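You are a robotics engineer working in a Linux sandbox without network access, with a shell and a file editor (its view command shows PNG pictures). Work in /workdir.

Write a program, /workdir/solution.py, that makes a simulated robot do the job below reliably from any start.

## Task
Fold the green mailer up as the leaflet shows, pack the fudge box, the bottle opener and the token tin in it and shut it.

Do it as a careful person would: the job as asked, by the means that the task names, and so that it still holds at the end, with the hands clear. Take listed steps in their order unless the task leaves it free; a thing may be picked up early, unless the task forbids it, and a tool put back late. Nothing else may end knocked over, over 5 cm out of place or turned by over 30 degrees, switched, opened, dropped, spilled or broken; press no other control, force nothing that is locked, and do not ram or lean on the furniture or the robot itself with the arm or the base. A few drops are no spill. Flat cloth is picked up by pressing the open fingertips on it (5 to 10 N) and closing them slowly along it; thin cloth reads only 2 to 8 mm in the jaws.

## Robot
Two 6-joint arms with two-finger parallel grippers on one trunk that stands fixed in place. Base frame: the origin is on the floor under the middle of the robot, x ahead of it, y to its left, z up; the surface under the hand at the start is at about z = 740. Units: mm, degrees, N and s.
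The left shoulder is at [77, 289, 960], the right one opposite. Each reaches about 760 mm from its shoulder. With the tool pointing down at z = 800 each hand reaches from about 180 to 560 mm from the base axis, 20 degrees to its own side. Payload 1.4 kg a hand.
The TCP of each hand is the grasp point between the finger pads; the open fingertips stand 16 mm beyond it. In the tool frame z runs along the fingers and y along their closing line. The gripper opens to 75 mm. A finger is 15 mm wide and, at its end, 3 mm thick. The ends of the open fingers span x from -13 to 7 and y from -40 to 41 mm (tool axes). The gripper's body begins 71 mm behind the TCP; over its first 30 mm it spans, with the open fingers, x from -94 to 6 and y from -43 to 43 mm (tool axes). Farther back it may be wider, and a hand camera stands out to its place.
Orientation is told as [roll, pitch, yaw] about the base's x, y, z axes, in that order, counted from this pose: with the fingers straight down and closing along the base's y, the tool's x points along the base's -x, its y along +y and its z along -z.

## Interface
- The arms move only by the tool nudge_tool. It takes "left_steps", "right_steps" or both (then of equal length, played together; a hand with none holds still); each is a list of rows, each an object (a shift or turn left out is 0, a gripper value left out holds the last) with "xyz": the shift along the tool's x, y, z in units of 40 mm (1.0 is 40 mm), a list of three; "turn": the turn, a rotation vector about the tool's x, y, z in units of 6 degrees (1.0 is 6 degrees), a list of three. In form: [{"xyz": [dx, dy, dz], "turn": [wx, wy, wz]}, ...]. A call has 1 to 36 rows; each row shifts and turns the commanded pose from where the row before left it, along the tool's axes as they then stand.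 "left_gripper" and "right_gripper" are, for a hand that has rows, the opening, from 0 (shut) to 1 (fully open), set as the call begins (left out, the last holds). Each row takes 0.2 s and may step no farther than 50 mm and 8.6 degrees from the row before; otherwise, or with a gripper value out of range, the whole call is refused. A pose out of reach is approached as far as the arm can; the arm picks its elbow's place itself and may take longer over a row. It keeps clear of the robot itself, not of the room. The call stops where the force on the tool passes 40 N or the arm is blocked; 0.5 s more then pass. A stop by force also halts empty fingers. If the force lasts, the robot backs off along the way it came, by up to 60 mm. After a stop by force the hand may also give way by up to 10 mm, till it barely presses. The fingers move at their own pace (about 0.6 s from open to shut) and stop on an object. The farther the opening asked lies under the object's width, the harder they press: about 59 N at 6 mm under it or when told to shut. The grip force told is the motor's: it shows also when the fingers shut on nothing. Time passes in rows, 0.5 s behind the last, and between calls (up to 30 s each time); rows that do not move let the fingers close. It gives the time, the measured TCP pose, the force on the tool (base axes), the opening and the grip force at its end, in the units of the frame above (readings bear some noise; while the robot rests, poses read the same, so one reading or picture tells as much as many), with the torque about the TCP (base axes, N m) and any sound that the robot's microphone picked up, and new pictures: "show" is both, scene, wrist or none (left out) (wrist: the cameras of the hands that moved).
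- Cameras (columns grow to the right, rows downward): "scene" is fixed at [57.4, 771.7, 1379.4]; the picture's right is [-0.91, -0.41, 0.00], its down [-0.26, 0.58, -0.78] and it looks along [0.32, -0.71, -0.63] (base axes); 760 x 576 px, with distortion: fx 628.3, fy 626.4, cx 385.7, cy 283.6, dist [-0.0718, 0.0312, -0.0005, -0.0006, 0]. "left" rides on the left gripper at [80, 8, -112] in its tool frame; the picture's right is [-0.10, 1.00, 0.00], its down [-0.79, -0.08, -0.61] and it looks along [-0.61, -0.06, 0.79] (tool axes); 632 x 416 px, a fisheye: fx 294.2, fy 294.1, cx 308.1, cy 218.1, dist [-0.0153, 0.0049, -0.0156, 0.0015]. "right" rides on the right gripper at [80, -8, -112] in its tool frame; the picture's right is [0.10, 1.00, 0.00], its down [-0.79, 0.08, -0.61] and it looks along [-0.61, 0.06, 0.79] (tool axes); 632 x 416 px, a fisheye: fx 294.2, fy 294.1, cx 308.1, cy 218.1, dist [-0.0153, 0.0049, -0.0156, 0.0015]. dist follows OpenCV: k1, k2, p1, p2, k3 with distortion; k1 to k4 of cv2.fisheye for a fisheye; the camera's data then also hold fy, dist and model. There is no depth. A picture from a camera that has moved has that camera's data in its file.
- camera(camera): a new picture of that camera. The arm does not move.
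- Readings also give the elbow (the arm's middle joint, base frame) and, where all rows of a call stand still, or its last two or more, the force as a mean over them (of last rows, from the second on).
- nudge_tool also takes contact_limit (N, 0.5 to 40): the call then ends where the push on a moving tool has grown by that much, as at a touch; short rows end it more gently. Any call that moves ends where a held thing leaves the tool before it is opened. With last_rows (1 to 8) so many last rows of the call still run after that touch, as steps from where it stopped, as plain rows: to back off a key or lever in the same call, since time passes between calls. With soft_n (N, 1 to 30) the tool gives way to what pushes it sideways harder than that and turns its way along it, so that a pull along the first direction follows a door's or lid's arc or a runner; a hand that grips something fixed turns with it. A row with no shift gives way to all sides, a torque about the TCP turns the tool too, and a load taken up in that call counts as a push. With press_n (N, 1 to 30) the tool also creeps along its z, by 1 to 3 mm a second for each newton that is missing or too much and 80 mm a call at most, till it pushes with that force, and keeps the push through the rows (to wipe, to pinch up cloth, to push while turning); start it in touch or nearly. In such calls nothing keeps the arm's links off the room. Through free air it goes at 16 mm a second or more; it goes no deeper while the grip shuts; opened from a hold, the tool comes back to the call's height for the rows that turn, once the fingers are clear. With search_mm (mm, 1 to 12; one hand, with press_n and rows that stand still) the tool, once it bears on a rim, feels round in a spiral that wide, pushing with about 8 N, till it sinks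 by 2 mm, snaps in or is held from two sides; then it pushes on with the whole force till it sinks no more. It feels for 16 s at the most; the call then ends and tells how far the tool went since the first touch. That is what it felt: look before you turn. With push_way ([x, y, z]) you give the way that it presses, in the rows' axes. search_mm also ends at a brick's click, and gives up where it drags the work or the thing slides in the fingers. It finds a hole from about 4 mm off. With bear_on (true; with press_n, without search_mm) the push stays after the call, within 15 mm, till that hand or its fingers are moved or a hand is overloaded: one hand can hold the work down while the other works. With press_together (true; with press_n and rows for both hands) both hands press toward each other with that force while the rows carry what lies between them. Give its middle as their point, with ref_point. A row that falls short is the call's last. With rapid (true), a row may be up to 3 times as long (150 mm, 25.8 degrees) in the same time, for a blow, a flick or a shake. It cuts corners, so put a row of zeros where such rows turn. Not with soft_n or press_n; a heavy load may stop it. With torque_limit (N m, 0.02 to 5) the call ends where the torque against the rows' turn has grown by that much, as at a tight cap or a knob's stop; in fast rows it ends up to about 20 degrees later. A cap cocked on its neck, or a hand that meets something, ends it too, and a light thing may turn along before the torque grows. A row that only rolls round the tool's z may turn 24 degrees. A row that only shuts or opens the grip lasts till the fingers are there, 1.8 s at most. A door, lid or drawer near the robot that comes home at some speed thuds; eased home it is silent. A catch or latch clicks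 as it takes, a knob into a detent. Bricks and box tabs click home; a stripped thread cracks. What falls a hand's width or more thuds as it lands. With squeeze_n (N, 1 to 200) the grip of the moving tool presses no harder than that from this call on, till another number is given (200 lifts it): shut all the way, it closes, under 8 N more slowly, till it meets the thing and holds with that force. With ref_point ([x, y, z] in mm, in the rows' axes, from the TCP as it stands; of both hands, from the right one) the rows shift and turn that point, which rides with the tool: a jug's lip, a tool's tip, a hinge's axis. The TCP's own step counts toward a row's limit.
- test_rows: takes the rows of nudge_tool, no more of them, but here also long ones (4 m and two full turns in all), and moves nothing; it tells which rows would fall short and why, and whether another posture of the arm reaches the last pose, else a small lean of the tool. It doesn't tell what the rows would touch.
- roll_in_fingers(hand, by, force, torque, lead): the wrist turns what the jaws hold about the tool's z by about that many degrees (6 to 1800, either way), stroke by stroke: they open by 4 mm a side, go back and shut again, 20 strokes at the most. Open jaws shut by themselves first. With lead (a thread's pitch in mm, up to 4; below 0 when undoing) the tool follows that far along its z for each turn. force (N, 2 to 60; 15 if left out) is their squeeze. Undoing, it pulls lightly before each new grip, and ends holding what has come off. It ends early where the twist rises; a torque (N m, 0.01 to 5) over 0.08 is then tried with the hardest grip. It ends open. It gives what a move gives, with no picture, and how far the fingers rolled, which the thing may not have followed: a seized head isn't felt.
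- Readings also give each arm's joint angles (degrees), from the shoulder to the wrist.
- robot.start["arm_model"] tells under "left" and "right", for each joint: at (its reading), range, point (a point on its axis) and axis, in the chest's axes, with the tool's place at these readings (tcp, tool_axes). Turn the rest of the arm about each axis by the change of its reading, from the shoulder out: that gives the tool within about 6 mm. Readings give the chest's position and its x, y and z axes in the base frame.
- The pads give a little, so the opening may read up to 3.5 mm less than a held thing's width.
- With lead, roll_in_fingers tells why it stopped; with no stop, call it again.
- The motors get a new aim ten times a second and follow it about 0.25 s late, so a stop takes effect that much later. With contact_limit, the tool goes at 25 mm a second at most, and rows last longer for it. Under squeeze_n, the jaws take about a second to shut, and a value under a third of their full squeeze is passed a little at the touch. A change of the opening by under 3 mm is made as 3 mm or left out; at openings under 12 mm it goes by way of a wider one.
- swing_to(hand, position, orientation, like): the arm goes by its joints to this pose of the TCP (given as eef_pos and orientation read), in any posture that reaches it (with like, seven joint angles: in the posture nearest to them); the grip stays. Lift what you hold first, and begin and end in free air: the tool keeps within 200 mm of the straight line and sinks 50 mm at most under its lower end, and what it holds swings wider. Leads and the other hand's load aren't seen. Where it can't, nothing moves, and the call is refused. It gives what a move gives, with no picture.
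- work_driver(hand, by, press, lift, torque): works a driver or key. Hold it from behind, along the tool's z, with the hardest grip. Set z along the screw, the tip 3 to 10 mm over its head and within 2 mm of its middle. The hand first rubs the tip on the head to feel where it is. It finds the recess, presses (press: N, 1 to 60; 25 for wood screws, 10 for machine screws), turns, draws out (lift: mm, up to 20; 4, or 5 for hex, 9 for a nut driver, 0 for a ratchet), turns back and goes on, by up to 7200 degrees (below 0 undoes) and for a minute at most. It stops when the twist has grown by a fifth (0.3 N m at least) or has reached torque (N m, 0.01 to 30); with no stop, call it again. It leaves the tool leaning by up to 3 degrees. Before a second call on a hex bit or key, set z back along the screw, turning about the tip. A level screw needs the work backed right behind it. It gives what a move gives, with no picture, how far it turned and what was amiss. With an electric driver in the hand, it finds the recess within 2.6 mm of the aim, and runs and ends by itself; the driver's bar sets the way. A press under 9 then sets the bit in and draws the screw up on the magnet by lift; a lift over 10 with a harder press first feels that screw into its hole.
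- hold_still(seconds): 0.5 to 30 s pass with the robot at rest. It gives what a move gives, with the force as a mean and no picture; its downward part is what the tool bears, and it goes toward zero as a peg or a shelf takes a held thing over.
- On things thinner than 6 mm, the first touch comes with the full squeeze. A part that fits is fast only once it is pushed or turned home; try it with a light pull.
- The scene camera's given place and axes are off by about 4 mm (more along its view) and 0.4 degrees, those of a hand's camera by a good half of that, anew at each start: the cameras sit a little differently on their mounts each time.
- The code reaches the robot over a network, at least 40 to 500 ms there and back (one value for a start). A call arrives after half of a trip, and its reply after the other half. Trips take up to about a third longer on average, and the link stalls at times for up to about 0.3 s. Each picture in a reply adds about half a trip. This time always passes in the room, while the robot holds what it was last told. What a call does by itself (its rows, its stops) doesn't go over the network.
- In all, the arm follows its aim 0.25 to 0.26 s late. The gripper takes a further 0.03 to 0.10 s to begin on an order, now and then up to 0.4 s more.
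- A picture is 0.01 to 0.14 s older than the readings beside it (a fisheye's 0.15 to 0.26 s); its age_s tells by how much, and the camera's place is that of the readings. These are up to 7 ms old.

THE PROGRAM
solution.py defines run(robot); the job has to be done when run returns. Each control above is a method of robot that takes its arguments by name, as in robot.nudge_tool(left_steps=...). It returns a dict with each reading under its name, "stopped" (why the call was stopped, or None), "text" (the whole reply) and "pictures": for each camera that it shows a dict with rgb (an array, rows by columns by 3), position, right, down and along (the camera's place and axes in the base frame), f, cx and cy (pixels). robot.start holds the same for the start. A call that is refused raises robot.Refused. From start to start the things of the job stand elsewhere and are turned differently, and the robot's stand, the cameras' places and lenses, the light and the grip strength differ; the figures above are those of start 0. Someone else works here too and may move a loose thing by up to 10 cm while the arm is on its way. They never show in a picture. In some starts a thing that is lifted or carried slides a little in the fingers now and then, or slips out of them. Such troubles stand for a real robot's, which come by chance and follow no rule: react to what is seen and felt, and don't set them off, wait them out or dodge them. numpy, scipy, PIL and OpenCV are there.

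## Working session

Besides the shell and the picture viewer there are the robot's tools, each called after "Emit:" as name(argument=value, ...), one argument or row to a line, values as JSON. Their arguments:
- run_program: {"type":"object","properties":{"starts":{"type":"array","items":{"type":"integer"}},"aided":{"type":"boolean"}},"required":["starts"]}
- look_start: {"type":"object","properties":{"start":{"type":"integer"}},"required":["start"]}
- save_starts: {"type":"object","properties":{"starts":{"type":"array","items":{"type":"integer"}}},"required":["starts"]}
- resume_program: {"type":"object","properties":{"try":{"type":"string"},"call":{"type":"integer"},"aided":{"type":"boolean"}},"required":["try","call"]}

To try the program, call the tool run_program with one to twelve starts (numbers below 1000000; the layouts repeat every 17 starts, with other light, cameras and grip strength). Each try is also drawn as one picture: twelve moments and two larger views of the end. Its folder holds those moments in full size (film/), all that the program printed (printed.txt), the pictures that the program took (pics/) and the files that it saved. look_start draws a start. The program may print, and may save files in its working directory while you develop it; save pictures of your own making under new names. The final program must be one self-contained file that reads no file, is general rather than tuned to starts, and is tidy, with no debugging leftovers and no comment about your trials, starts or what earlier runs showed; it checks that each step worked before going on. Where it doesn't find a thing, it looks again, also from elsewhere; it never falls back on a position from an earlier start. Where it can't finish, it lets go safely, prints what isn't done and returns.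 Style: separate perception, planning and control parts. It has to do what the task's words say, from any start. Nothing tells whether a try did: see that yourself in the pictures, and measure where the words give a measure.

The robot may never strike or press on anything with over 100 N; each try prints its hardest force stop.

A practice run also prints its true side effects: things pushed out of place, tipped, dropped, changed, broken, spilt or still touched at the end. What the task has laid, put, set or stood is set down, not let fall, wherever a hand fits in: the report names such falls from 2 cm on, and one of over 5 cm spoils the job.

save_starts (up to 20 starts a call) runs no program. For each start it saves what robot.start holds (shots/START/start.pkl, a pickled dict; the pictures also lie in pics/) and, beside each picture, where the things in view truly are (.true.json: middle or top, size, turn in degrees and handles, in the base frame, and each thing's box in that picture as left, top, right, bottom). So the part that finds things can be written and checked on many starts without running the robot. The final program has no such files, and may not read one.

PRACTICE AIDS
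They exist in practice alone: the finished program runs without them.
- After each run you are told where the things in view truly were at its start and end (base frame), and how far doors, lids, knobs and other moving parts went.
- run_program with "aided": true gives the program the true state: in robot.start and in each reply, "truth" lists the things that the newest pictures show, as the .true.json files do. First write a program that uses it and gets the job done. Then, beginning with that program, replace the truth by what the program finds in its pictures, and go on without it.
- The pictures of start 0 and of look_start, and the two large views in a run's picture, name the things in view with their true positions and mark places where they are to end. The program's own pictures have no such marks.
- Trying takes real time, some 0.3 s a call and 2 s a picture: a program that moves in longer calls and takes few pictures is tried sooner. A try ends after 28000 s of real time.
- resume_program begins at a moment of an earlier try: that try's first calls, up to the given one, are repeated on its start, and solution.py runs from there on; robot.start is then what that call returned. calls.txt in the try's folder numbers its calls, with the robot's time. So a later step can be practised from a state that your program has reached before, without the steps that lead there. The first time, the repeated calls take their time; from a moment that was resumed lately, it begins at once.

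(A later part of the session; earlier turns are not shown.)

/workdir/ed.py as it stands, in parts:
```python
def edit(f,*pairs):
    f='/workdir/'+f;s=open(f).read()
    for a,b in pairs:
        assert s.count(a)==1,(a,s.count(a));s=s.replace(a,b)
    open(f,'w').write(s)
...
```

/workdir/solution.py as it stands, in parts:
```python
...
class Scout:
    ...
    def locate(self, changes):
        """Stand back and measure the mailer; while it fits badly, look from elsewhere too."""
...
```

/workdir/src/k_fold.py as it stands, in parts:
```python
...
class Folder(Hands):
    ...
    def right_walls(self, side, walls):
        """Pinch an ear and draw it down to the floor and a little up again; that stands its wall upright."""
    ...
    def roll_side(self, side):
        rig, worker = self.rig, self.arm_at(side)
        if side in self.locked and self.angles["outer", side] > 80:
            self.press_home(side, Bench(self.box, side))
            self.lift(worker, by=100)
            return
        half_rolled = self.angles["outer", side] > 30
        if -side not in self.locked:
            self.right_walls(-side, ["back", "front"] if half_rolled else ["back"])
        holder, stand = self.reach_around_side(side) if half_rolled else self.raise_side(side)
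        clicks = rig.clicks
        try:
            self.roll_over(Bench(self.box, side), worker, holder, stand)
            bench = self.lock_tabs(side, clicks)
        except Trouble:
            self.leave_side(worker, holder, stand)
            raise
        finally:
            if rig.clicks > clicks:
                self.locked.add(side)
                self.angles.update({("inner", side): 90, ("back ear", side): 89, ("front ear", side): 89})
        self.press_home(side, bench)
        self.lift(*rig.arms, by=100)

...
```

```bash
cd /workdir; sed -n '/^def mailer_/,/^def find_item/p' src/f_see.py | head -150; grep -n "^def \|^class " src/f_see.py
```

```text
def mailer_poses(states):
    """The poses of all panels; a state is x, y, yaw and the crease angles."""
    states = np.moveaxis(states, -1, 0)
    box = flat_pose(*states[:3])
    return np.stack([box @ pose for pose in panel_poses(dict(zip(CREASES, states[3:]))).values()], -3)


class Silhouette:
    """Where green borders on the table in one view."""

    def __init__(self, view):
        self.view = view
        green = np.uint8(view.colours == GREEN)
        rows, columns = (index[::2] for index in np.nonzero(green > cv2.erode(green, np.ones((3, 3), np.uint8))))
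        smooth = cv2.GaussianBlur(view.greenness, (0, 0), 0.7)
        slope = np.stack([cv2.Sobel(smooth, -1, *order)[rows, columns] / 8 for order in ((1, 0), (0, 1))], -1)
        outward = np.clip((smooth[rows, columns] - 0.27) / (np.linalg.norm(slope, axis=1) + 1e-6), -2, 2)
        normals = -unit(slope)
        rim = np.column_stack([columns, rows]) + outward[:, None] * normals
        if len(rim):
            beside = sample(view.colours, rim + np.multiply.outer([-2, 3.5, 6], normals), cv2.INTER_NEAREST)
            clean = (beside.T == [GREEN, WOOD, WOOD]).all(1)
            rim, normals = rim[clean], normals[clean]
        self.rim, self.normals = rim, normals

    def pairs(self, poses):
        """Edge points of the model (panel, point) that should move to a rim pixel, along a direction; and how far."""
        view = self.view
        eye = (inv(poses) @ view.pose[:, 3])[EDGE_PANEL, :3]
        points = EDGE_POINTS + np.outer(eye[:, 2] > 0, BOARD * UP)
        uv, seen = view.project(place_points(poses, EDGE_PANEL, points))
        covered = np.zeros(view.colours.shape, np.uint8)
        for number in range(len(EDGES)):
            cv2.fillPoly(covered, [np.int32(uv[EDGE_PANEL == number] * 4)], 1, shift=2)
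        bare = np.nonzero(sample(covered, self.rim[None] + 2 * self.normals, cv2.INTER_NEAREST)[0] == 0)[0]
        on_table = sample(view.colours, uv[None], cv2.INTER_NEAREST)[0] == WOOD
        astray = np.nonzero(on_table & seen & (np.abs(unit(eye - points)[:, 2]) > 0.12))[0]
        model = np.concatenate([astray, spatial.cKDTree(uv).query(self.rim[bare] + 0.7 * self.normals[bare])[1]])
        rim = np.concatenate([spatial.cKDTree(self.rim).query(uv[astray])[1], bare])
        offset = self.rim[rim] - uv[model]
        way = np.where(np.linalg.norm(offset, axis=1, keepdims=True) > 6, unit(offset), self.normals[rim])
        return EDGE_PANEL[model], points[model], self.rim[rim], way, np.abs((offset * way).sum(1))


def place_points(poses, panels, points):
    poses = poses[..., panels, :3, :]
    return np.einsum("...ij,...j->...i", poses[..., :3], points) + poses[..., 3]


def mismatch(silhouettes, state):
    """How many rim points the mailer misses in this state."""
    misses = np.concatenate([silhouette.pairs(mailer_poses(state))[-1] for silhouette in silhouettes])
    return np.clip(misses / 4 - 0.25, 0, 1).sum()


def fit_mailer(silhouettes, expected, spread, bounds):
    """Fit the folded mailer to silhouettes, from a guess of its state."""
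    state = expected
    for tolerance in (12, 12, 8, 8, 5, 3, 2, 1, 1, 0.7, 0.7):
        pairs = [silhouette.pairs(mailer_poses(state)) for silhouette in silhouettes]

        def misfit(states):
            poses = mailer_poses(states)
            return np.concatenate([((s.view.project(place_points(poses, panels, points))[0] - rim) * way).sum(-1)
                                   for s, (panels, points, rim, way, _) in zip(silhouettes, pairs)], -1) / 2

        state = np.clip(improve(misfit, state, expected, spread, tolerance), *bounds)
    return state


def measure_mailer(views, box, angles, changes, most):
    """The mailer's pose and crease angles, or None if more than the share "most" of its outline does not fit.

    changes: the angles that the last step was meant to leave.
    """
    silhouettes = [s for s in map(Silhouette, views) if len(s.rim) > 20]
    points = sum(len(s.rim) for s in silhouettes)
    before, after = (np.array([*box[:2, 3], yaw_of(box)] + [a[name] for name in CREASES])
                     for a in (angles, {**angles, **changes}))
    spread = np.array([30, 30, 15] + [30.0 if name in changes else 2.0 for name in CREASES])
    bounds = (np.minimum(before, after) - np.pad([300, 300, 180], (0, len(CREASES)), constant_values=22),
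              np.maximum(before, after) + np.pad([300, 300, 180], (0, len(CREASES)), constant_values=14))
    guesses = [after] + [before + share * (after - before) for share in (0, 0.7, 0.35) if changes]
    steps = [*np.diag([60, 60, 25]), *-np.diag([60, 60, 25])] + [rot(turn * UP) @ [120, 0, 0] for turn in range(0, 360, 45)]
    guesses += [after + np.pad(step, (0, len(CREASES))) for step in steps]
    least, best = most * points, None
    for number, guess in enumerate(guesses if silhouettes else []):
        state = fit_mailer(silhouettes, guess, spread, bounds)
        missed = mismatch(silhouettes, state)
        if missed < least:
            least, best = missed, state
        if least < 0.05 * points and (number or not changes):
            break
    log("fit", round(least / (points + 1e-9), 3), [len(s.rim) for s in silhouettes])
    if best is None:
        return None
    for crease in range(len(best) - 1, 2, -1):   # what the silhouettes do not show stays as expected
        plain = np.where(np.arange(len(best)) == crease, after, best)
        if mismatch(silhouettes, plain) < least + 2.5 + 0.15 * abs(best - after)[crease]:
            best = plain
    return flat_pose(*best[:3]), dict(zip(CREASES, best[3:]))


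def calibrate(arms, blank):
    """Fit the arms' error models to their sightings of the flat blank. Returns the blank's pose."""
    def misfit(guesses):
        blanks, misses = flat_pose(*guesses[:, -3:].T)[:, None], []
        for arm, errors in zip(arms, np.split(guesses[:, None, :-3], len(arms), -1)):
            if arm.sightings:
                q, cameras = map(np.array, zip(*arm.sightings))
                miss = gap(blanks @ cameras @ inv(arm.mount), arm.chain.true_pose(q, errors))
                misses.append((miss / [.7, .7, .7, .15, .15, .15]).reshape(len(guesses), -1))
        return np.hstack(misses)

    guess = np.concatenate([arm.errors for arm in arms] + [[*blank[:2, 3], yaw_of(blank)]])
    expected = np.concatenate([ERROR_MEAN] * len(arms) + [guess[-3:]])
    spread = np.concatenate([ERROR_SPREAD] * len(arms) + [[100, 100, 30]])
    for tolerance in (30, 6, 3):
        guess = improve(misfit, guess, expected, spread, tolerance)
    for arm, errors in zip(arms, np.split(guess[:-3], len(arms))):
        arm.errors = errors
    log("misfit", np.sort(np.abs(misfit(guess[None])[0]))[-3:])
    return flat_pose(*guess[-3:])


def fit_mount(view, nominal, tips):
    """The camera's place on the hand, from the pixels at which it sees the fingertips."""
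    def misfit(steps):
        return (view.project(FINGER_CORNERS, frame(origin=steps) @ nominal)[0] - tips).reshape(len(steps), -1) / 0.6

    return frame(origin=improve(misfit, np.zeros(3), 0, np.full(3, 2.0), 100)) @ nominal
7:def best_match(view, parts, plane, reach, cell, yaws):
35:def find_item(view, item, plane, reach):
43:class Table:
62:def rim_edges(view, camera, reach):
79:def fit_camera_to_blank(view, camera):
97:def sight_blank(view, expected=None):
122:def mailer_poses(states):
129:class Silhouette:
166:def place_points(poses, panels, points):
171:def mismatch(silhouettes, state):
177:def fit_mailer(silhouettes, expected, spread, bounds):
192:def measure_mailer(views, box, angles, changes, most):
225:def calibrate(arms, blank):
247:def fit_mount(view, nominal, tips):
```

```bash
cd /workdir; sed -n '/== 01/,/== 02/p' runs/068_start252/log.txt | sed 's/back ear/be/g; s/front ear/fe/g' | cut -c1-230 | head -70; sed -n '/== 01/,/== 02/p' runs/067_start252/log.txt | sed 's/back ear/be/g; s/front ear/fe/g' | cut -c1-230 | head -70
```

```text
== 01 turn the blank 133.7
spot [180.0, 30.0, 2.6]
spot [-195.0, 30.0, 2.6]
144.3 slid [ 2.5 -0.8  0. ] [444.4, 230.1, 743.5] lag [16.7, -5.1, -0.9] w 0.0 F [12, 13] M=[495.0, 48.0, 742.0, 101.0, 0]
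144.3 slid [-5.  -0.2  0. ] [503.6, -148.8, 745.0] lag [-39.4, -1.2, -2.4] w 0.0 F [12, 13] M=[495.0, 48.0, 742.0, 101.0, 0]
STOP stopped in row 7 (right hand): the force on the tool passed its limit at 40 N (the readings are from after the stop); the commanded pose is now the measured one []
TROUBLE stopped in row 7 (right hand): the force on the tool passed its limit at 40 N (the readings are from after the stop); the commanded pose is now the measured one
fit 0.01 [445, 472]
160.0 SEEN [494.0, 44.6] 83.4  cpu 0.6
   ERR [-1.2, -0.5, -0.2] {}
spot [120.0, 165.0, 2.6]
spot [-165.0, 0.0, 2.6]
170.6 slid [ 1.3 -0.9  0. ] [361.0, 213.2, 744.2] lag [9.0, -5.8, -1.6] w 0.0 F [13, 14] M=[484.0, 44.0, 742.0, 76.0, 0]
170.6 slid [-3.9 -0.4  0. ] [450.8, -114.6, 745.5] lag [-26.1, -2.8, -2.9] w 0.0 F [13, 14] M=[484.0, 44.0, 742.0, 76.0, 0]
172.3 slid [ 2.8 -2.4  0. ] [392.9, 232.3, 744.1] lag [9.7, -10.3, -1.5] w 0.0 F [10, 18] M=[473.0, 41.0, 742.0, 65.0, 0]
172.3 slid [-5.  -0.8  0. ] [399.6, -104.0, 744.8] lag [-21.8, -2.5, -2.2] w 0.0 F [10, 18] M=[473.0, 41.0, 742.0, 65.0, 0]
174.0 slid [ 5.  -3.1  0. ] [424.4, 229.9, 741.4] lag [15.0, -4.6, 1.2] w 0.0 F [12, 15] M=[444.0, 48.0, 742.0, 55.0, 0]
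174.0 slid [-5.  -2.1  0. ] [342.9, -79.0, 744.8] lag [-6.6, -8.5, -2.2] w 0.0 F [12, 15] M=[444.0, 48.0, 742.0, 55.0, 0]
175.2 slid [ 5.  -3.8  0. ] [434.2, 230.1, 741.5] lag [5.1, -4.8, 1.1] w 0.0 F [11, 16] M=[445.0, 45.0, 742.0, 53.0, 0]
175.2 slid [-5.  -3.4  0. ] [340.8, -78.7, 744.4] lag [-4.4, -8.7, -1.8] w 0.0 F [11, 16] M=[445.0, 45.0, 742.0, 53.0, 0]
176.3 slid [ 5.  -4.5  0. ] [437.1, 229.6, 741.7] lag [2.2, -4.2, 0.9] w 0.0 F [9, 17] M=[446.0, 45.0, 742.0, 53.0, 0]
176.3 slid [-5.  -4.7  0. ] [340.4, -78.4, 744.6] lag [-4.1, -9.1, -2.0] w 0.0 F [9, 17] M=[446.0, 45.0, 742.0, 53.0, 0]
fit 0.0 [426, 469]
183.5 SEEN [454.8, 47.1] 52.8  cpu 0.2
   ERR [-0.4, -0.6, 0.2] {}
spot [60.0, 225.0, 2.6]
spot [-75.0, -105.0, 2.6]
194.2 slid [ 2.9 -0.7  0. ] [353.5, 257.7, 744.4] lag [19.2, -4.9, -1.8] w 0.0 F [12, 15] M=[448.0, 40.0, 741.0, 44.0, 0]
194.2 slid [-4.6 -1.   0. ] [469.9, -90.8, 745.7] lag [-30.7, -6.7, -3.1] w 0.0 F [12, 15] M=[448.0, 40.0, 741.0, 44.0, 0]
196.1 slid [ 1.3 -1.4  0. ] [452.7, 253.1, 744.6] lag [-10.6, -4.7, -2.0] w 0.0 F [10, 16] M=[442.0, 25.0, 742.0, 23.0, 0]
196.1 slid [-5.  -1.6  0. ] [402.7, -99.4, 744.7] lag [-16.9, -4.2, -2.1] w 0.0 F [10, 16] M=[442.0, 25.0, 742.0, 23.0, 0]
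198.4 slid [ 1.4 -1.7  0. ] [510.0, 218.0, 744.3] lag [0.7, -1.5, -1.7] w 0.0 F [12, 17] M=[423.0, 9.0, 742.0, 5.0, 0]
198.4 slid [-5.  -1.9  0. ] [346.4, -93.8, 744.7] lag [-8.1, -1.8, -2.1] w 0.0 F [12, 17] M=[423.0, 9.0, 742.0, 5.0, 0]
199.5 slid [ 1.5 -1.9  0. ] [510.1, 217.8, 744.3] lag [0.6, -1.3, -1.7] w 0.0 F [14, 18] M=[423.0, 9.0, 742.0, 5.0, 0]
199.5 slid [-5.  -2.2  0. ] [346.3, -93.7, 744.7] lag [-7.9, -1.9, -2.1] w 0.0 F [14, 18] M=[423.0, 9.0, 742.0, 5.0, 0]
200.6 slid [ 1.6 -2.1  0. ] [510.2, 217.8, 744.3] lag [0.5, -1.3, -1.7] w 0.0 F [13, 17] M=[423.0, 9.0, 742.0, 5.0, 0]
200.6 slid [-5.  -2.5  0. ] [346.2, -93.5, 744.7] lag [-7.9, -2.1, -2.1] w 0.0 F [13, 17] M=[423.0, 9.0, 742.0, 5.0, 0]
fit 0.0 [554, 462]
208.2 SEEN [432.3, 12.9] 5.6  cpu 0.1
   ERR [-0.3, 0.5, 0.0] {}
== 02 loosen the front wall 208.2
== 01 turn the blank 133.2
spot [180.0, 30.0, 2.6]
spot [-195.0, 30.0, 2.6]
143.9 slid [ 2.3 -0.7  0. ] [445.9, 230.0, 743.6] lag [15.6, -5.0, -1.0] w 0.0 F [12, 14] M=[496.0, 48.0, 742.0, 101.0, 0]
143.9 slid [-5.  -0.4  0. ] [503.4, -147.4, 745.7] lag [-39.2, -2.6, -3.1] w 0.0 F [12, 14] M=[496.0, 48.0, 742.0, 101.0, 0]
      call 146.1 left tip [503.0, 223.5, 745.0] F [8.5, -1.3, 1.4] 9 push [7.5, -2.2, -9.8] q [8.0, 57.0, 71.0, 50.0, 77.0, -22.0] lag [0.9, 2.9, -0.9, -5.8, -1.0, 0.8] STOPPED
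      call 146.1 right tip [413.4, -138.9, 745.0] F [-5.8, -0.9, 2.2] 6 push [-12.0, 1.0, -13.0] q [17.0, 41.0, 103.0, 29.0, 71.0, -12.0] lag [2.3, 3.6, 6.0, 6.0, -0.6, 1.5] STOPPED
STOP stopped in row 7 (right hand): the force on the tool passed its limit at 40 N (the readings are from after the stop); the commanded pose is now the measured one []
TROUBLE stopped in row 7 (right hand): the force on the tool passed its limit at 40 N (the readings are from after the stop); the commanded pose is now the measured one
fit 0.01 [453, 479]
159.2 SEEN [496.6, 43.9] 84.4  cpu 0.7
   ERR [-1.9, -1.1, -0.2] {}
spot [120.0, 180.0, 2.6]
spot [-165.0, 0.0, 2.6]
169.7 slid [ 1.3 -0.7  0. ] [346.8, 215.1, 744.3] lag [8.9, -4.9, -1.7] w 0.0 F [13, 14] M=[485.0, 44.0, 742.0, 77.0, 0]
169.7 slid [-3.4 -0.5  0. ] [451.8, -115.6, 745.7] lag [-22.7, -3.1, -3.1] w 0.0 F [13, 14] M=[485.0, 44.0, 742.0, 77.0, 0]
171.5 slid [ 3.2 -2.2  0. ] [377.5, 239.1, 744.3] lag [12.2, -10.0, -1.7] w 0.0 F [12, 18] M=[475.0, 42.0, 742.0, 66.0, 0]
171.5 slid [-5.  -0.9  0. ] [402.7, -105.4, 744.6] lag [-21.6, -2.6, -2.0] w 0.0 F [12, 18] M=[475.0, 42.0, 742.0, 66.0, 0]
173.2 slid [ 4.  -2.9  0. ] [423.5, 240.7, 741.8] lag [5.3, -4.8, 0.8] w 0.0 F [11, 18] M=[446.0, 50.0, 742.0, 56.0, 0]
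173.2 slid [-5.  -2.3  0. ] [344.5, -79.0, 744.7] lag [-5.9, -9.8, -2.1] w 0.0 F [11, 18] M=[446.0, 50.0, 742.0, 56.0, 0]
174.3 slid [ 4.2 -3.5  0. ] [427.2, 239.3, 741.8] lag [1.7, -3.4, 0.8] w 0.0 F [10, 17] M=[446.0, 50.0, 742.0, 56.0, 0]
174.3 slid [-5.  -3.8  0. ] [344.1, -78.9, 744.7] lag [-5.5, -10.0, -2.1] w 0.0 F [10, 17] M=[446.0, 50.0, 742.0, 56.0, 0]
175.5 slid [ 4.3 -3.9  0. ] [428.0, 239.0, 741.8] lag [0.8, -3.1, 0.8] w 0.0 F [8, 16] M=[446.0, 50.0, 742.0, 56.0, 0]
175.5 slid [-5. -5.  0.] [344.5, -78.3, 745.1] lag [-6.0, -10.6, -2.5] w 0.0 F [8, 16] M=[446.0, 50.0, 742.0, 56.0, 0]
fit 0.0 [449, 465]
182.2 SEEN [453.5, 53.5] 56.3  cpu 0.2
   ERR [-0.9, -0.0, -0.3] {}
spot [75.0, 225.0, 2.6]
spot [-135.0, -15.0, 2.6]
192.4 slid [ 2.7 -0.6  0. ] [323.0, 260.0, 744.4] lag [17.9, -4.2, -1.8] w 0.0 F [12, 12] M=[444.0, 52.0, 741.0, 51.0, 0]
192.4 slid [-1.8 -0.3  0. ] [377.0, -59.9, 745.8] lag [-12.2, -2.3, -3.2] w 0.0 F [12, 12] M=[444.0, 52.0, 741.0, 51.0, 0]
193.9 slid [ 2.4 -1.8  0. ] [379.3, 270.9, 744.9] lag [-1.7, -7.6, -2.3] w 0.0 F [11, 13] M=[441.0, 46.0, 741.0, 41.0, 0]
193.9 slid [-3.2 -1.2  0. ] [350.8, -47.7, 745.9] lag [-9.3, -5.8, -3.3] w 0.0 F [11, 13] M=[441.0, 46.0, 741.0, 41.0, 0]
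195.5 slid [ 2.4 -2.4  0. ] [416.7, 267.1, 744.5] lag [-0.1, -4.3, -1.9] w 0.0 F [11, 13] M=[434.0, 38.0, 741.0, 32.0, 0]
195.5 slid [-3.9 -2.   0. ] [326.4, -36.6, 745.6] lag [-4.5, -5.1, -3.0] w 0.0 F [11, 13] M=[434.0, 38.0, 741.0, 32.0, 0]
196.6 slid [ 2.4 -3.1  0. ] [416.7, 267.1, 744.4] lag [-0.1, -4.3, -1.8] w 0.0 F [12, 13] M=[434.0, 38.0, 741.0, 32.0, 0]
196.6 slid [-4.5 -2.7  0. ] [325.6, -37.1, 745.6] lag [-3.7, -4.5, -3.0] w 0.0 F [12, 13] M=[434.0, 38.0, 741.0, 32.0, 0]
197.8 slid [ 2.3 -3.6  0. ] [417.4, 266.5, 744.7] lag [-0.8, -3.6, -2.1] w 0.0 F [11, 15] M=[434.0, 38.0, 741.0, 32.0, 0]
197.8 slid [-5.  -3.3  0. ] [325.5, -37.2, 745.6] lag [-3.6, -4.4, -3.0] w 0.0 F [11, 15] M=[434.0, 38.0, 741.0, 32.0, 0]
fit 0.0 [504, 496]
204.3 SEEN [441.4, 40.3] 32.0  cpu 0.2
   ERR [-2.1, -1.1, -0.6] {}
spot [15.0, 270.0, 2.6]
spot [-15.0, -75.0, 2.6]
214.6 slid [4.2 0.2 0. ] [331.4, 284.9, 744.5] lag [27.7, 1.2, -1.9] w 0.0 F [13, 9] M=[437.0, 35.0, 742.0, 30.0, 0]
214.6 slid [-3.3 -1.7  0. ] [469.4, -37.5, 745.3] lag [-22.3, -11.3, -2.7] w 0.0 F [13, 9] M=[437.0, 35.0, 742.0, 30.0, 0]
216.4 slid [ 3.  -0.2  0. ] [418.2, 285.6, 744.8] lag [-7.8, -2.5, -2.2] w 0.0 F [10, 11] M=[432.0, 24.0, 742.0, 21.0, 0]
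216.4 slid [-5.  -2.9  0. ] [448.3, -54.5, 745.3] lag [-23.0, -8.3, -2.7] w 0.0 F [10, 11] M=[432.0, 24.0, 742.0, 21.0, 0]
218.1 slid [ 3.2 -0.2  0. ] [461.2, 268.0, 741.7] lag [1.5, -0.2, 0.9] w 0.0 F [11, 13] M=[421.0, 11.0, 742.0, 14.0, 0]
218.1 slid [-5.  -3.6  0. ] [421.3, -69.2, 744.9] lag [-17.6, -4.2, -2.3] w 0.0 F [11, 13] M=[421.0, 11.0, 742.0, 14.0, 0]
219.2 slid [ 3.4 -0.2  0. ] [461.2, 267.9, 741.7] lag [1.5, -0.2, 0.9] w 0.0 F [12, 13] M=[420.0, 11.0, 742.0, 14.0, 0]
219.2 slid [-5.  -4.1  0. ] [421.2, -70.3, 744.5] lag [-17.5, -3.2, -1.9] w 0.0 F [12, 13] M=[420.0, 11.0, 742.0, 14.0, 0]
220.4 slid [ 3.6 -0.3  0. ] [461.3, 267.9, 741.7] lag [1.4, -0.2, 0.9] w 0.0 F [12, 12] M=[420.0, 11.0, 742.0, 14.0, 0]
220.4 slid [-5.  -4.7  0. ] [422.2, -69.2, 745.0] lag [-18.5, -4.2, -2.4] w 0.0 F [12, 12] M=[420.0, 11.0, 742.0, 14.0, 0]
fit 0.0 [560, 452]
227.7 SEEN [425.4, 8.0] 15.0  cpu 0.5
   ERR [-2.4, 0.7, -0.6] {}
spot [-45.0, 255.0, 2.6]
spot [0.0, -75.0, 2.6]
238.0 slid [ 3.1 -0.2  0. ] [333.0, 255.6, 744.4] lag [20.7, -1.4, -1.8] w 0.0 F [13, 12] M=[418.0, 5.0, 742.0, 14.0, 0]
238.0 slid [-2.1 -0.5  0. ] [446.9, -66.1, 745.6] lag [-13.7, -3.1, -3.0] w 0.0 F [13, 12] M=[418.0, 5.0, 742.0, 14.0, 0]
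239.6 slid [ 2.9 -0.9  0. ] [395.0, 264.2, 744.8] lag [-1.7, -4.6, -2.2] w 0.0 F [11, 11] M=[418.0, 3.0, 741.0, 9.0, 0]
239.6 slid [-4.7 -1.1  0. ] [438.8, -68.1, 745.7] lag [-17.5, -4.1, -3.1] w 0.0 F [11, 11] M=[418.0, 3.0, 741.0, 9.0, 0]
241.1 slid [ 3.4 -1.4  0. ] [429.9, 262.5, 744.3] lag [3.6, -3.7, -1.7] w 0.0 F [12, 12] M=[412.0, 3.0, 741.0, 5.0, 0]
241.1 slid [-5.  -1.7  0. ] [422.6, -69.3, 745.8] lag [-13.1, -4.1, -3.2] w 0.0 F [12, 12] M=[412.0, 3.0, 741.0, 5.0, 0]
242.2 slid [ 3.7 -2.   0. ] [431.5, 262.2, 744.4] lag [2.0, -3.4, -1.8] w 0.0 F [11, 12] M=[412.0, 3.0, 741.0, 5.0, 0]
242.2 slid [-5.  -2.3  0. ] [422.5, -69.3, 745.7] lag [-12.9, -4.1, -3.1] w 0.0 F [11, 12] M=[412.0, 3.0, 741.0, 5.0, 0]
243.4 slid [ 4.  -2.4  0. ] [431.9, 261.6, 744.4] lag [1.7, -2.8, -1.8] w 0.0 F [11, 13] M=[412.0, 3.0, 741.0, 5.0, 0]
243.4 slid [-5.  -2.9  0. ] [422.4, -69.2, 745.8] lag [-12.9, -4.2, -3.2] w 0.0 F [11, 13] M=[412.0, 3.0, 741.0, 5.0, 0]
fit 0.0 [561, 460]
```

```bash
cd /workdir; python3 - <<'E'
from ed import edit
edit('src/k_fold.py',
("""        if -side not in self.locked:
            self.right_walls(-side, ["back", "front"] if half_rolled else ["back"])
""","""        leaning = [wall for wall in ("back", "front") if self.angles[wall] < 83] if half_rolled else ["back"]
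        if leaning and -side not in self.locked:
            self.right_walls(-side, leaning)
            if half_rolled:   # the pinning hand may have touched the raised side
                self.locate({**dict.fromkeys(leaning, 88), ("outer", side): 52})
"""))
E
./tidy.py; timeout 600 python3 dry.py 7 </dev/null | tail -4; cp solution.py solution_069.py
```

```text
2011 lines; over 130 columns: 0 max 128
Stopped: it did not work to pack the bottle opener. Not done: pack the bottle opener, pack the token tin, crease the lid, fold the wings, crease the tuck, tuck the lid in, shut the lid.
dry ok 379 calls 940 s
turn_square:move({arm: way}, speed=120, rest=2) => right ('wing', -1):cam=1
put_in:move({arm: box @ above @ grip}, grips={arm: arm. => left lid:finger=7
```

Emit:
run_program(
  starts=[269,247,233,234,236,237,239,240,241,242,243,244],
)

```text
start 269: the program ran to its end; ended at 1023 s after 597 calls; force stops 1, the hardest at 40 N; side effects: none; picture: runs/069_start269/film.png
truly, at the start (base frame, mm): green mailer middle [497.0, 50.0, 741.0], turned 108.0 degrees; fudge box middle [325.0, 502.0, 748.0], turned 54.0 degrees; green mailer inside top [493.0, 49.0, 743.0], turned 108.0 degrees; bottle opener middle [376.0, -274.0, 748.0], turned -70.0 degrees; token tin middle [330.0, -409.0, 748.0], turned -48.0 degrees; green mailer left lid wing middle [361.0, -111.0, 741.0], turned to 0.0 degrees (shut 90.0, open 0.0); green mailer right lid wing middle [292.0, 99.0, 741.0], turned to 0.0 degrees (shut 90.0, open 0.0); green mailer tuck flap middle [246.0, -33.0, 741.0], turned to -0.0 degrees (shut 90.0, open 0.0); green mailer lid middle [327.0, -6.0, 741.0], turned to -0.0 degrees (shut 90.0, open 0.0); green mailer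 right back ear middle [375.0, 137.0, 741.0], turned to 0.0 degrees (shut 90.0, open 0.0); green mailer left back ear middle [450.0, -93.0, 741.0], turned to 0.0 degrees (shut 90.0, open 0.0); green mailer back wall middle [411.0, 22.0, 741.0], turned to -0.0 degrees (shut 90.0, open 0.0); green mailer right outer wall middle [457.0, 173.0, 741.0], turned to -0.0 degrees (shut 90.0, open 0.0); green mailer right wall top middle [446.0, 207.0, 741.0], turned to 0.0 degrees (shut 90.0, open 0.0); green mailer right inner wall middle [435.0, 239.0, 741.0], turned to 0.0 degrees (shut 90.0, open 0.0); green mailer left outer wall middle [538.0, -74.0, 741.0], turned to -0.0 degrees (shut 90.0, open 0.0)
truly, at the end (base frame, mm): green mailer left wall top middle [426.0, 97.0, 804.0], turned to 94.6 degrees (shut 90.0, open 0.0); green mailer right wall top middle [414.0, -93.0, 804.0], turned to 94.2 degrees (shut 90.0, open 0.0); green mailer left outer wall middle [426.0, 100.0, 773.0], turned to 89.6 degrees (shut 90.0, open 0.0); green mailer left lid wing middle [426.0, 89.0, 779.0], turned to 89.0 degrees (shut 90.0, open 0.0); green mailer left inner wall middle [425.0, 93.0, 773.0], turned to 84.7 degrees (shut 90.0, open 0.0); green mailer right outer wall middle [414.0, -96.0, 773.0], turned to 89.6 degrees (shut 90.0, open 0.0); green mailer right lid wing middle [415.0, -85.0, 779.0], turned to 89.0 degrees (shut 90.0, open 0.0); green mailer right inner wall middle [414.0, -89.0, 773.0], turned to 85.2 degrees (shut 90.0, open 0.0); green mailer lid middle [420.0, 2.0, 802.0], turned to 91.3 degrees (shut 90.0, open 0.0); green mailer front wall middle [360.0, 6.0, 773.0], turned to 89.3 degrees (shut 90.0, open 0.0); green mailer tuck flap middle [363.0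, 5.0, 772.0], turned to 88.3 degrees (shut 90.0, open 0.0); green mailer back wall middle [478.0, -2.0, 773.0], turned to 91.0 degrees (shut 90.0, open 0.0)
truly, parts that move: green mailer left lid wing turns from 90 (shut) to 0 (open) degrees: 0 at the start, -11.3 to 92.8 on the way, 89 at the end; green mailer right lid wing turns from 90 (shut) to 0 (open) degrees: 0 at the start, -24.7 to 96.2 on the way, 89 at the end; green mailer tuck flap turns from 90 (shut) to 0 (open) degrees: -0 at the start, -1.1 to 112.4 on the way, 88.3 at the end; green mailer lid turns from 90 (shut) to 0 (open) degrees: -0 at the start, -26.9 to 91.5 on the way, 91.3 at the end; green mailer right back ear turns from 90 (shut) to 0 (open) degrees: 0 at the start, -77.3 to 144.1 on the way, 89.5 at the end; green mailer left back ear turns from 90 (shut) to 0 (open) degrees: 0 at the start, -77.3 to 146.6 on the way, 89.5 at the end; green mailer back wall turns from 90 (shut) to 0 (open) degrees: -0 at the start, -0 to 160.9 on the way, 91 at the end; green mailer right outer wall turns from 90 (shut) to 0 (open) degrees: -0 at the start, -0 to 90.4 on the way, 89.6 at the end
Backing off from the step to turn the blank: stopped in row 4 (right hand): the force on the tool passed its limit at 40 N (the readings are from after the stop); the commanded pose is now the measured one
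The mailer is folded, packed and shut.

start 247: the program ran to its end; ended at 985 s after 593 calls; force stops 0; side effects: none; picture: runs/069_start247/film.png
truly, at the start (base frame, mm): green mailer middle [465.0, -42.0, 741.0], turned -127.0 degrees; fudge box middle [629.0, 309.0, 748.0], turned -124.0 degrees; green mailer inside top [468.0, -44.0, 743.0], turned -127.0 degrees; bottle opener middle [508.0, -359.0, 748.0], turned 39.0 degrees; token tin middle [377.0, -327.0, 748.0], turned -23.0 degrees; green mailer front wall middle [392.0, 12.0, 741.0], turned to 0.0 degrees (shut 90.0, open 0.0); green mailer left front ear middle [466.0, 109.0, 741.0], turned to -0.0 degrees (shut 90.0, open 0.0); green mailer right front ear middle [321.0, -86.0, 741.0], turned to -0.0 degrees (shut 90.0, open 0.0); green mailer left outer wall middle [542.0, 63.0, 741.0], turned to -0.0 degrees (shut 90.0, open 0.0); green mailer right outer wall middle [387.0, -146.0, 741.0], turned to -0.0 degrees (shut 90.0, open 0.0); green mailer left wall top middle [563.0, 91.0, 741.0], turned to 0.0 degrees (shut 90.0, open 0.0); green mailer right wall top middle [367.0, -174.0, 741.0], turned to 0.0 degrees (shut 90.0, open 0.0); green mailer left inner wall middle [584.0, 118.0, 741.0], turned to 0.0 degrees (shut 90.0, open 0.0); green mailer back wall middle [538.0, -96.0, 741.0], turned to -0.0 degrees (shut 90.0, open 0.0); green mailer right inner wall middle [346.0, -201.0, 741.0], turned to 0.0 degrees (shut 90.0, open 0.0); green mailer left back ear middle [609.0, 3.0, 741.0], turned to 0.0 degrees (shut 90.0, open 0.0)
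truly, at the end (base frame, mm): green mailer left wall top middle [439.0, 94.0, 804.0], turned to 94.2 degrees (shut 90.0, open 0.0); green mailer right wall top middle [427.0, -96.0, 804.0], turned to 93.4 degrees (shut 90.0, open 0.0); green mailer left outer wall middle [439.0, 97.0, 773.0], turned to 89.6 degrees (shut 90.0, open 0.0); green mailer left lid wing middle [439.0, 86.0, 779.0], turned to 89.0 degrees (shut 90.0, open 0.0); green mailer right outer wall middle [427.0, -99.0, 773.0], turned to 89.6 degrees (shut 90.0, open 0.0); green mailer left inner wall middle [438.0, 90.0, 773.0], turned to 85.2 degrees (shut 90.0, open 0.0); green mailer right lid wing middle [428.0, -88.0, 779.0], turned to 89.0 degrees (shut 90.0, open 0.0); green mailer right inner wall middle [427.0, -92.0, 773.0], turned to 85.9 degrees (shut 90.0, open 0.0); green mailer lid middle [433.0, -1.0, 802.0], turned to 91.4 degrees (shut 90.0, open 0.0); green mailer front wall middle [373.0, 3.0, 773.0], turned to 89.3 degrees (shut 90.0, open 0.0); green mailer tuck flap middle [377.0, 3.0, 772.0], turned to 88.2 degrees (shut 90.0, open 0.0); green mailer back wall middle [491.0, -5.0, 773.0], turned to 90.9 degrees (shut 90.0, open 0.0)
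truly, parts that move: green mailer front wall turns from 90 (shut) to 0 (open) degrees: 0 at the start, -0.1 to 161.4 on the way, 89.3 at the end; green mailer left front ear turns from 90 (shut) to 0 (open) degrees: -0 at the start, -68.5 to 150.5 on the way, 89.5 at the end; green mailer right front ear turns from 90 (shut) to 0 (open) degrees: -0 at the start, -68.5 to 144.6 on the way, 89.5 at the end; green mailer left outer wall turns from 90 (shut) to 0 (open) degrees: -0 at the start, -0.2 to 90.4 on the way, 89.6 at the end; green mailer right outer wall turns from 90 (shut) to 0 (open) degrees: -0 at the start, -0.1 to 90.4 on the way, 89.6 at the end; green mailer left wall top turns from 90 (shut) to 0 (open) degrees: 0 at the start, -0.5 to 99.7 on the way, 94.2 at the end; green mailer right wall top turns from 90 (shut) to 0 (open) degrees: 0 at the start, -0.2 to 98.8 on the way, 93.4 at the end; green mailer left inner wall turns from 90 (shut) to 0 (open) degrees: 0 at the start, 0 to 107.1 on the way, 85.2 at the end
The mailer is folded, packed and shut.

start 233: the program ran to its end; ended at 1079 s after 582 calls; force stops 0; side effects: none; picture: runs/069_start233/film.png
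truly, at the start (base frame, mm): green mailer middle [320.0, -74.0, 741.0], turned -67.0 degrees; fudge box middle [413.0, 294.0, 748.0], turned -107.0 degrees; green mailer inside top [323.0, -72.0, 743.0], turned -67.0 degrees; bottle opener middle [252.0, -273.0, 748.0], turned -6.0 degrees; token tin middle [302.0, -360.0, 748.0], turned -76.0 degrees; green mailer left outer wall middle [268.0, 46.0, 741.0], turned to -0.0 degrees (shut 90.0, open 0.0); green mailer left wall top middle [254.0, 78.0, 741.0], turned to 0.0 degrees (shut 90.0, open 0.0); green mailer left inner wall middle [241.0, 109.0, 741.0], turned to 0.0 degrees (shut 90.0, open 0.0); green mailer left front ear middle [190.0, 2.0, 741.0], turned to -0.0 degrees (shut 90.0, open 0.0); green mailer left back ear middle [353.0, 73.0, 741.0], turned to 0.0 degrees (shut 90.0, open 0.0); green mailer right inner wall middle [399.0, -257.0, 741.0], turned to 0.0 degrees (shut 90.0, open 0.0); green mailer right front ear middle [286.0, -220.0, 741.0], turned to -0.0 degrees (shut 90.0, open 0.0); green mailer right wall top middle [385.0, -225.0, 741.0], turned to 0.0 degrees (shut 90.0, open 0.0); green mailer right outer wall middle [371.0, -193.0, 741.0], turned to -0.0 degrees (shut 90.0, open 0.0); green mailer front wall middle [237.0, -109.0, 741.0], turned to 0.0 degrees (shut 90.0, open 0.0); green mailer back wall middle [403.0, -38.0, 741.0], turned to -0.0 degrees (shut 90.0, open 0.0)
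truly, at the end (base frame, mm): green mailer left wall top middle [442.0, 103.0, 804.0], turned to 94.7 degrees (shut 90.0, open 0.0); green mailer right wall top middle [434.0, -87.0, 804.0], turned to 93.5 degrees (shut 90.0, open 0.0); green mailer left outer wall middle [443.0, 107.0, 773.0], turned to 89.6 degrees (shut 90.0, open 0.0); green mailer left lid wing middle [443.0, 95.0, 779.0], turned to 89.0 degrees (shut 90.0, open 0.0); green mailer left inner wall middle [442.0, 99.0, 773.0], turned to 84.6 degrees (shut 90.0, open 0.0); green mailer right outer wall middle [434.0, -90.0, 773.0], turned to 89.6 degrees (shut 90.0, open 0.0); green mailer right lid wing middle [436.0, -79.0, 779.0], turned to 89.0 degrees (shut 90.0, open 0.0); green mailer right inner wall middle [435.0, -83.0, 773.0], turned to 85.8 degrees (shut 90.0, open 0.0); green mailer lid middle [439.0, 8.0, 802.0], turned to 91.4 degrees (shut 90.0, open 0.0); green mailer front wall middle [379.0, 11.0, 773.0], turned to 89.5 degrees (shut 90.0, open 0.0); green mailer tuck flap middle [382.0, 11.0, 772.0], turned to 88.2 degrees (shut 90.0, open 0.0); green mailer back wall middle [497.0, 6.0, 773.0], turned to 90.9 degrees (shut 90.0, open 0.0); leaflet middle [719.0, 47.0, 873.0], turned -87.0 degrees
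truly, parts that move: green mailer left outer wall turns from 90 (shut) to 0 (open) degrees: -0 at the start, -0 to 90.4 on the way, 89.6 at the end; green mailer left wall top turns from 90 (shut) to 0 (open) degrees: 0 at the start, 0 to 99.7 on the way, 94.7 at the end; green mailer left inner wall turns from 90 (shut) to 0 (open) degrees: 0 at the start, 0 to 107.5 on the way, 84.6 at the end; green mailer left front ear turns from 90 (shut) to 0 (open) degrees: -0 at the start, -58.9 to 146.7 on the way, 89.5 at the end; green mailer left back ear turns from 90 (shut) to 0 (open) degrees: 0 at the start, -75.7 to 145.9 on the way, 89.5 at the end; green mailer right inner wall turns from 90 (shut) to 0 (open) degrees: 0 at the start, -0.1 to 111.4 on the way, 85.8 at the end; green mailer right front ear turns from 90 (shut) to 0 (open) degrees: -0 at the start, -58.9 to 146.7 on the way, 89.5 at the end; green mailer right wall top turns from 90 (shut) to 0 (open) degrees: 0 at the start, 0 to 98.8 on the way, 93.5 at the end
The mailer is folded, packed and shut.

start 234: the program ran to its end; ended at 963 s after 559 calls; force stops 0; side effects: none; picture: runs/069_start234/film.png
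truly, at the start (base frame, mm): green mailer middle [353.0, 192.0, 741.0], turned -72.0 degrees; fudge box middle [340.0, 485.0, 748.0], turned 43.0 degrees; green mailer inside top [357.0, 194.0, 743.0], turned -72.0 degrees; bottle opener middle [323.0, -199.0, 748.0], turned 148.0 degrees; token tin middle [607.0, 9.0, 748.0], turned -68.0 degrees; green mailer left outer wall middle [313.0, 316.0, 741.0], turned to -0.0 degrees (shut 90.0, open 0.0); green mailer left wall top middle [302.0, 349.0, 741.0], turned to 0.0 degrees (shut 90.0, open 0.0); green mailer left inner wall middle [291.0, 382.0, 741.0], turned to 0.0 degrees (shut 90.0, open 0.0); green mailer right front ear middle [306.0, 49.0, 741.0], turned to -0.0 degrees (shut 90.0, open 0.0); green mailer left back ear middle [400.0, 335.0, 741.0], turned to 0.0 degrees (shut 90.0, open 0.0); green mailer left front ear middle [231.0, 280.0, 741.0], turned to -0.0 degrees (shut 90.0, open 0.0); green mailer right wall top middle [404.0, 36.0, 741.0], turned to 0.0 degrees (shut 90.0, open 0.0); green mailer right inner wall middle [415.0, 3.0, 741.0], turned to 0.0 degrees (shut 90.0, open 0.0); green mailer right outer wall middle [393.0, 69.0, 741.0], turned to -0.0 degrees (shut 90.0, open 0.0); green mailer back wall middle [439.0, 220.0, 741.0], turned to -0.0 degrees (shut 90.0, open 0.0); green mailer front wall middle [267.0, 164.0, 741.0], turned to 0.0 degrees (shut 90.0, open 0.0)
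truly, at the end (base frame, mm): green mailer left wall top middle [435.0, 99.0, 804.0], turned to 94.3 degrees (shut 90.0, open 0.0); green mailer right wall top middle [427.0, -91.0, 804.0], turned to 94.1 degrees (shut 90.0, open 0.0); green mailer left outer wall middle [435.0, 103.0, 773.0], turned to 89.6 degrees (shut 90.0, open 0.0); green mailer left lid wing middle [436.0, 92.0, 779.0], turned to 89.0 degrees (shut 90.0, open 0.0); green mailer left inner wall middle [435.0, 96.0, 773.0], turned to 85.1 degrees (shut 90.0, open 0.0); green mailer right outer wall middle [427.0, -94.0, 773.0], turned to 89.6 degrees (shut 90.0, open 0.0); green mailer right lid wing middle [428.0, -83.0, 779.0], turned to 89.0 degrees (shut 90.0, open 0.0); green mailer right inner wall middle [427.0, -87.0, 773.0], turned to 85.3 degrees (shut 90.0, open 0.0); green mailer lid middle [432.0, 4.0, 802.0], turned to 91.4 degrees (shut 90.0, open 0.0); green mailer front wall middle [372.0, 7.0, 773.0], turned to 89.4 degrees (shut 90.0, open 0.0); green mailer tuck flap middle [375.0, 7.0, 772.0], turned to 88.2 degrees (shut 90.0, open 0.0); green mailer back wall middle [490.0, 2.0, 773.0], turned to 90.9 degrees (shut 90.0, open 0.0); leaflet middle [773.0, 279.0, 873.0], turned -90.0 degrees
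truly, parts that move: green mailer left outer wall turns from 90 (shut) to 0 (open) degrees: -0 at the start, -0 to 90.4 on the way, 89.6 at the end; green mailer left wall top turns from 90 (shut) to 0 (open) degrees: 0 at the start, 0 to 99.7 on the way, 94.3 at the end; green mailer left inner wall turns from 90 (shut) to 0 (open) degrees: 0 at the start, 0 to 105.1 on the way, 85.1 at the end; green mailer right front ear turns from 90 (shut) to 0 (open) degrees: -0 at the start, -58.7 to 148.2 on the way, 89.5 at the end; green mailer left back ear turns from 90 (shut) to 0 (open) degrees: 0 at the start, -74.6 to 143.7 on the way, 89.5 at the end; green mailer left front ear turns from 90 (shut) to 0 (open) degrees: -0 at the start, -58.7 to 150 on the way, 89.5 at the end; green mailer right wall top turns from 90 (shut) to 0 (open) degrees: 0 at the start, 0 to 98.4 on the way, 94.1 at the end; green mailer right inner wall turns from 90 (shut) to 0 (open) degrees: 0 at the start, 0 to 111 on the way, 85.3 at the end
The mailer is folded, packed and shut.

start 236: the program ran to its end; ended at 1096 s after 575 calls; force stops 0; side effects: none; picture: runs/069_start236/film.png
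truly, at the start (base frame, mm): green mailer middle [299.0, 82.0, 741.0], turned -84.0 degrees; fudge box middle [444.0, 465.0, 748.0], turned -110.0 degrees; green mailer inside top [303.0, 83.0, 743.0], turned -84.0 degrees; bottle opener middle [511.0, -310.0, 748.0], turned -37.0 degrees; token tin middle [380.0, -174.0, 748.0], turned -165.0 degrees; green mailer right wall top middle [317.0, -82.0, 741.0], turned to 0.0 degrees (shut 90.0, open 0.0); green mailer right inner wall middle [320.0, -116.0, 741.0], turned to 0.0 degrees (shut 90.0, open 0.0); green mailer right outer wall middle [313.0, -47.0, 741.0], turned to -0.0 degrees (shut 90.0, open 0.0); green mailer left back ear middle [374.0, 212.0, 741.0], turned to 0.0 degrees (shut 90.0, open 0.0); green mailer left outer wall middle [285.0, 211.0, 741.0], turned to -0.0 degrees (shut 90.0, open 0.0); green mailer left wall top middle [281.0, 246.0, 741.0], turned to 0.0 degrees (shut 90.0, open 0.0); green mailer right back ear middle [401.0, -28.0, 741.0], turned to 0.0 degrees (shut 90.0, open 0.0); green mailer left inner wall middle [277.0, 280.0, 741.0], turned to 0.0 degrees (shut 90.0, open 0.0); green mailer right front ear middle [223.0, -48.0, 741.0], turned to -0.0 degrees (shut 90.0, open 0.0); green mailer back wall middle [389.0, 92.0, 741.0], turned to -0.0 degrees (shut 90.0, open 0.0); green mailer left lid wing middle [466.0, 212.0, 741.0], turned to 0.0 degrees (shut 90.0, open 0.0)
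truly, at the end (base frame, mm): green mailer left wall top middle [456.0, 94.0, 804.0], turned to 94.7 degrees (shut 90.0, open 0.0); green mailer right wall top middle [450.0, -96.0, 804.0], turned to 93.8 degrees (shut 90.0, open 0.0); green mailer left outer wall middle [456.0, 97.0, 773.0], turned to 89.6 degrees (shut 90.0, open 0.0); green mailer left lid wing middle [457.0, 86.0, 779.0], turned to 88.9 degrees (shut 90.0, open 0.0); green mailer left inner wall middle [456.0, 90.0, 773.0], turned to 84.7 degrees (shut 90.0, open 0.0); green mailer right outer wall middle [450.0, -100.0, 773.0], turned to 89.6 degrees (shut 90.0, open 0.0); green mailer right lid wing middle [452.0, -89.0, 779.0], turned to 89.0 degrees (shut 90.0, open 0.0); green mailer right inner wall middle [451.0, -92.0, 773.0], turned to 85.5 degrees (shut 90.0, open 0.0); green mailer lid middle [454.0, -1.0, 802.0], turned to 91.5 degrees (shut 90.0, open 0.0); green mailer front wall middle [394.0, 1.0, 773.0], turned to 89.3 degrees (shut 90.0, open 0.0); green mailer tuck flap middle [397.0, 0.0, 772.0], turned to 88.1 degrees (shut 90.0, open 0.0); green mailer back wall middle [512.0, -3.0, 773.0], turned to 90.8 degrees (shut 90.0, open 0.0); leaflet middle [724.0, 74.0, 873.0], turned -83.0 degrees
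truly, parts that move: green mailer right wall top turns from 90 (shut) to 0 (open) degrees: 0 at the start, -0.3 to 99.2 on the way, 93.8 at the end; green mailer right inner wall turns from 90 (shut) to 0 (open) degrees: 0 at the start, 0 to 110.5 on the way, 85.5 at the end; green mailer right outer wall turns from 90 (shut) to 0 (open) degrees: -0 at the start, -0 to 90.4 on the way, 89.6 at the end; green mailer left back ear turns from 90 (shut) to 0 (open) degrees: 0 at the start, -74.6 to 142.2 on the way, 89.5 at the end; green mailer left outer wall turns from 90 (shut) to 0 (open) degrees: -0 at the start, -0 to 90.4 on the way, 89.6 at the end; green mailer left wall top turns from 90 (shut) to 0 (open) degrees: 0 at the start, 0 to 99.7 on the way, 94.7 at the end; green mailer right back ear turns from 90 (shut) to 0 (open) degrees: 0 at the start, -74.6 to 146.6 on the way, 89.5 at the end; green mailer left inner wall turns from 90 (shut) to 0 (open) degrees: 0 at the start, 0 to 107.1 on the way, 84.7 at the end
The mailer is folded, packed and shut.

start 237: the program ran to its end; ended at 1281 s after 652 calls; force stops 0; side effects: none; picture: runs/069_start237/film.png
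truly, at the start (base frame, mm): green mailer middle [448.0, 8.0, 741.0], turned -94.0 degrees; fudge box middle [599.0, 433.0, 748.0], turned 173.0 degrees; green mailer inside top [452.0, 7.0, 743.0], turned -94.0 degrees; bottle opener middle [699.0, -274.0, 748.0], turned -14.0 degrees; token tin middle [587.0, -212.0, 748.0], turned 62.0 degrees; green mailer left front ear middle [367.0, 134.0, 741.0], turned to -0.0 degrees (shut 90.0, open 0.0); green mailer front wall middle [358.0, 13.0, 741.0], turned to -0.0 degrees (shut 90.0, open 0.0); green mailer left outer wall middle [456.0, 137.0, 741.0], turned to -0.0 degrees (shut 90.0, open 0.0); green mailer left wall top middle [459.0, 172.0, 741.0], turned to 0.0 degrees (shut 90.0, open 0.0); green mailer right front ear middle [351.0, -108.0, 741.0], turned to -0.0 degrees (shut 90.0, open 0.0); green mailer left inner wall middle [461.0, 206.0, 741.0], turned to 0.0 degrees (shut 90.0, open 0.0); green mailer right outer wall middle [440.0, -122.0, 741.0], turned to -0.0 degrees (shut 90.0, open 0.0); green mailer left back ear middle [545.0, 123.0, 741.0], turned to 0.0 degrees (shut 90.0, open 0.0); green mailer back wall middle [538.0, 2.0, 741.0], turned to -0.0 degrees (shut 90.0, open 0.0); green mailer right wall top middle [437.0, -157.0, 741.0], turned to 0.0 degrees (shut 90.0, open 0.0); green mailer right inner wall middle [435.0, -191.0, 741.0], turned to 0.0 degrees (shut 90.0, open 0.0)
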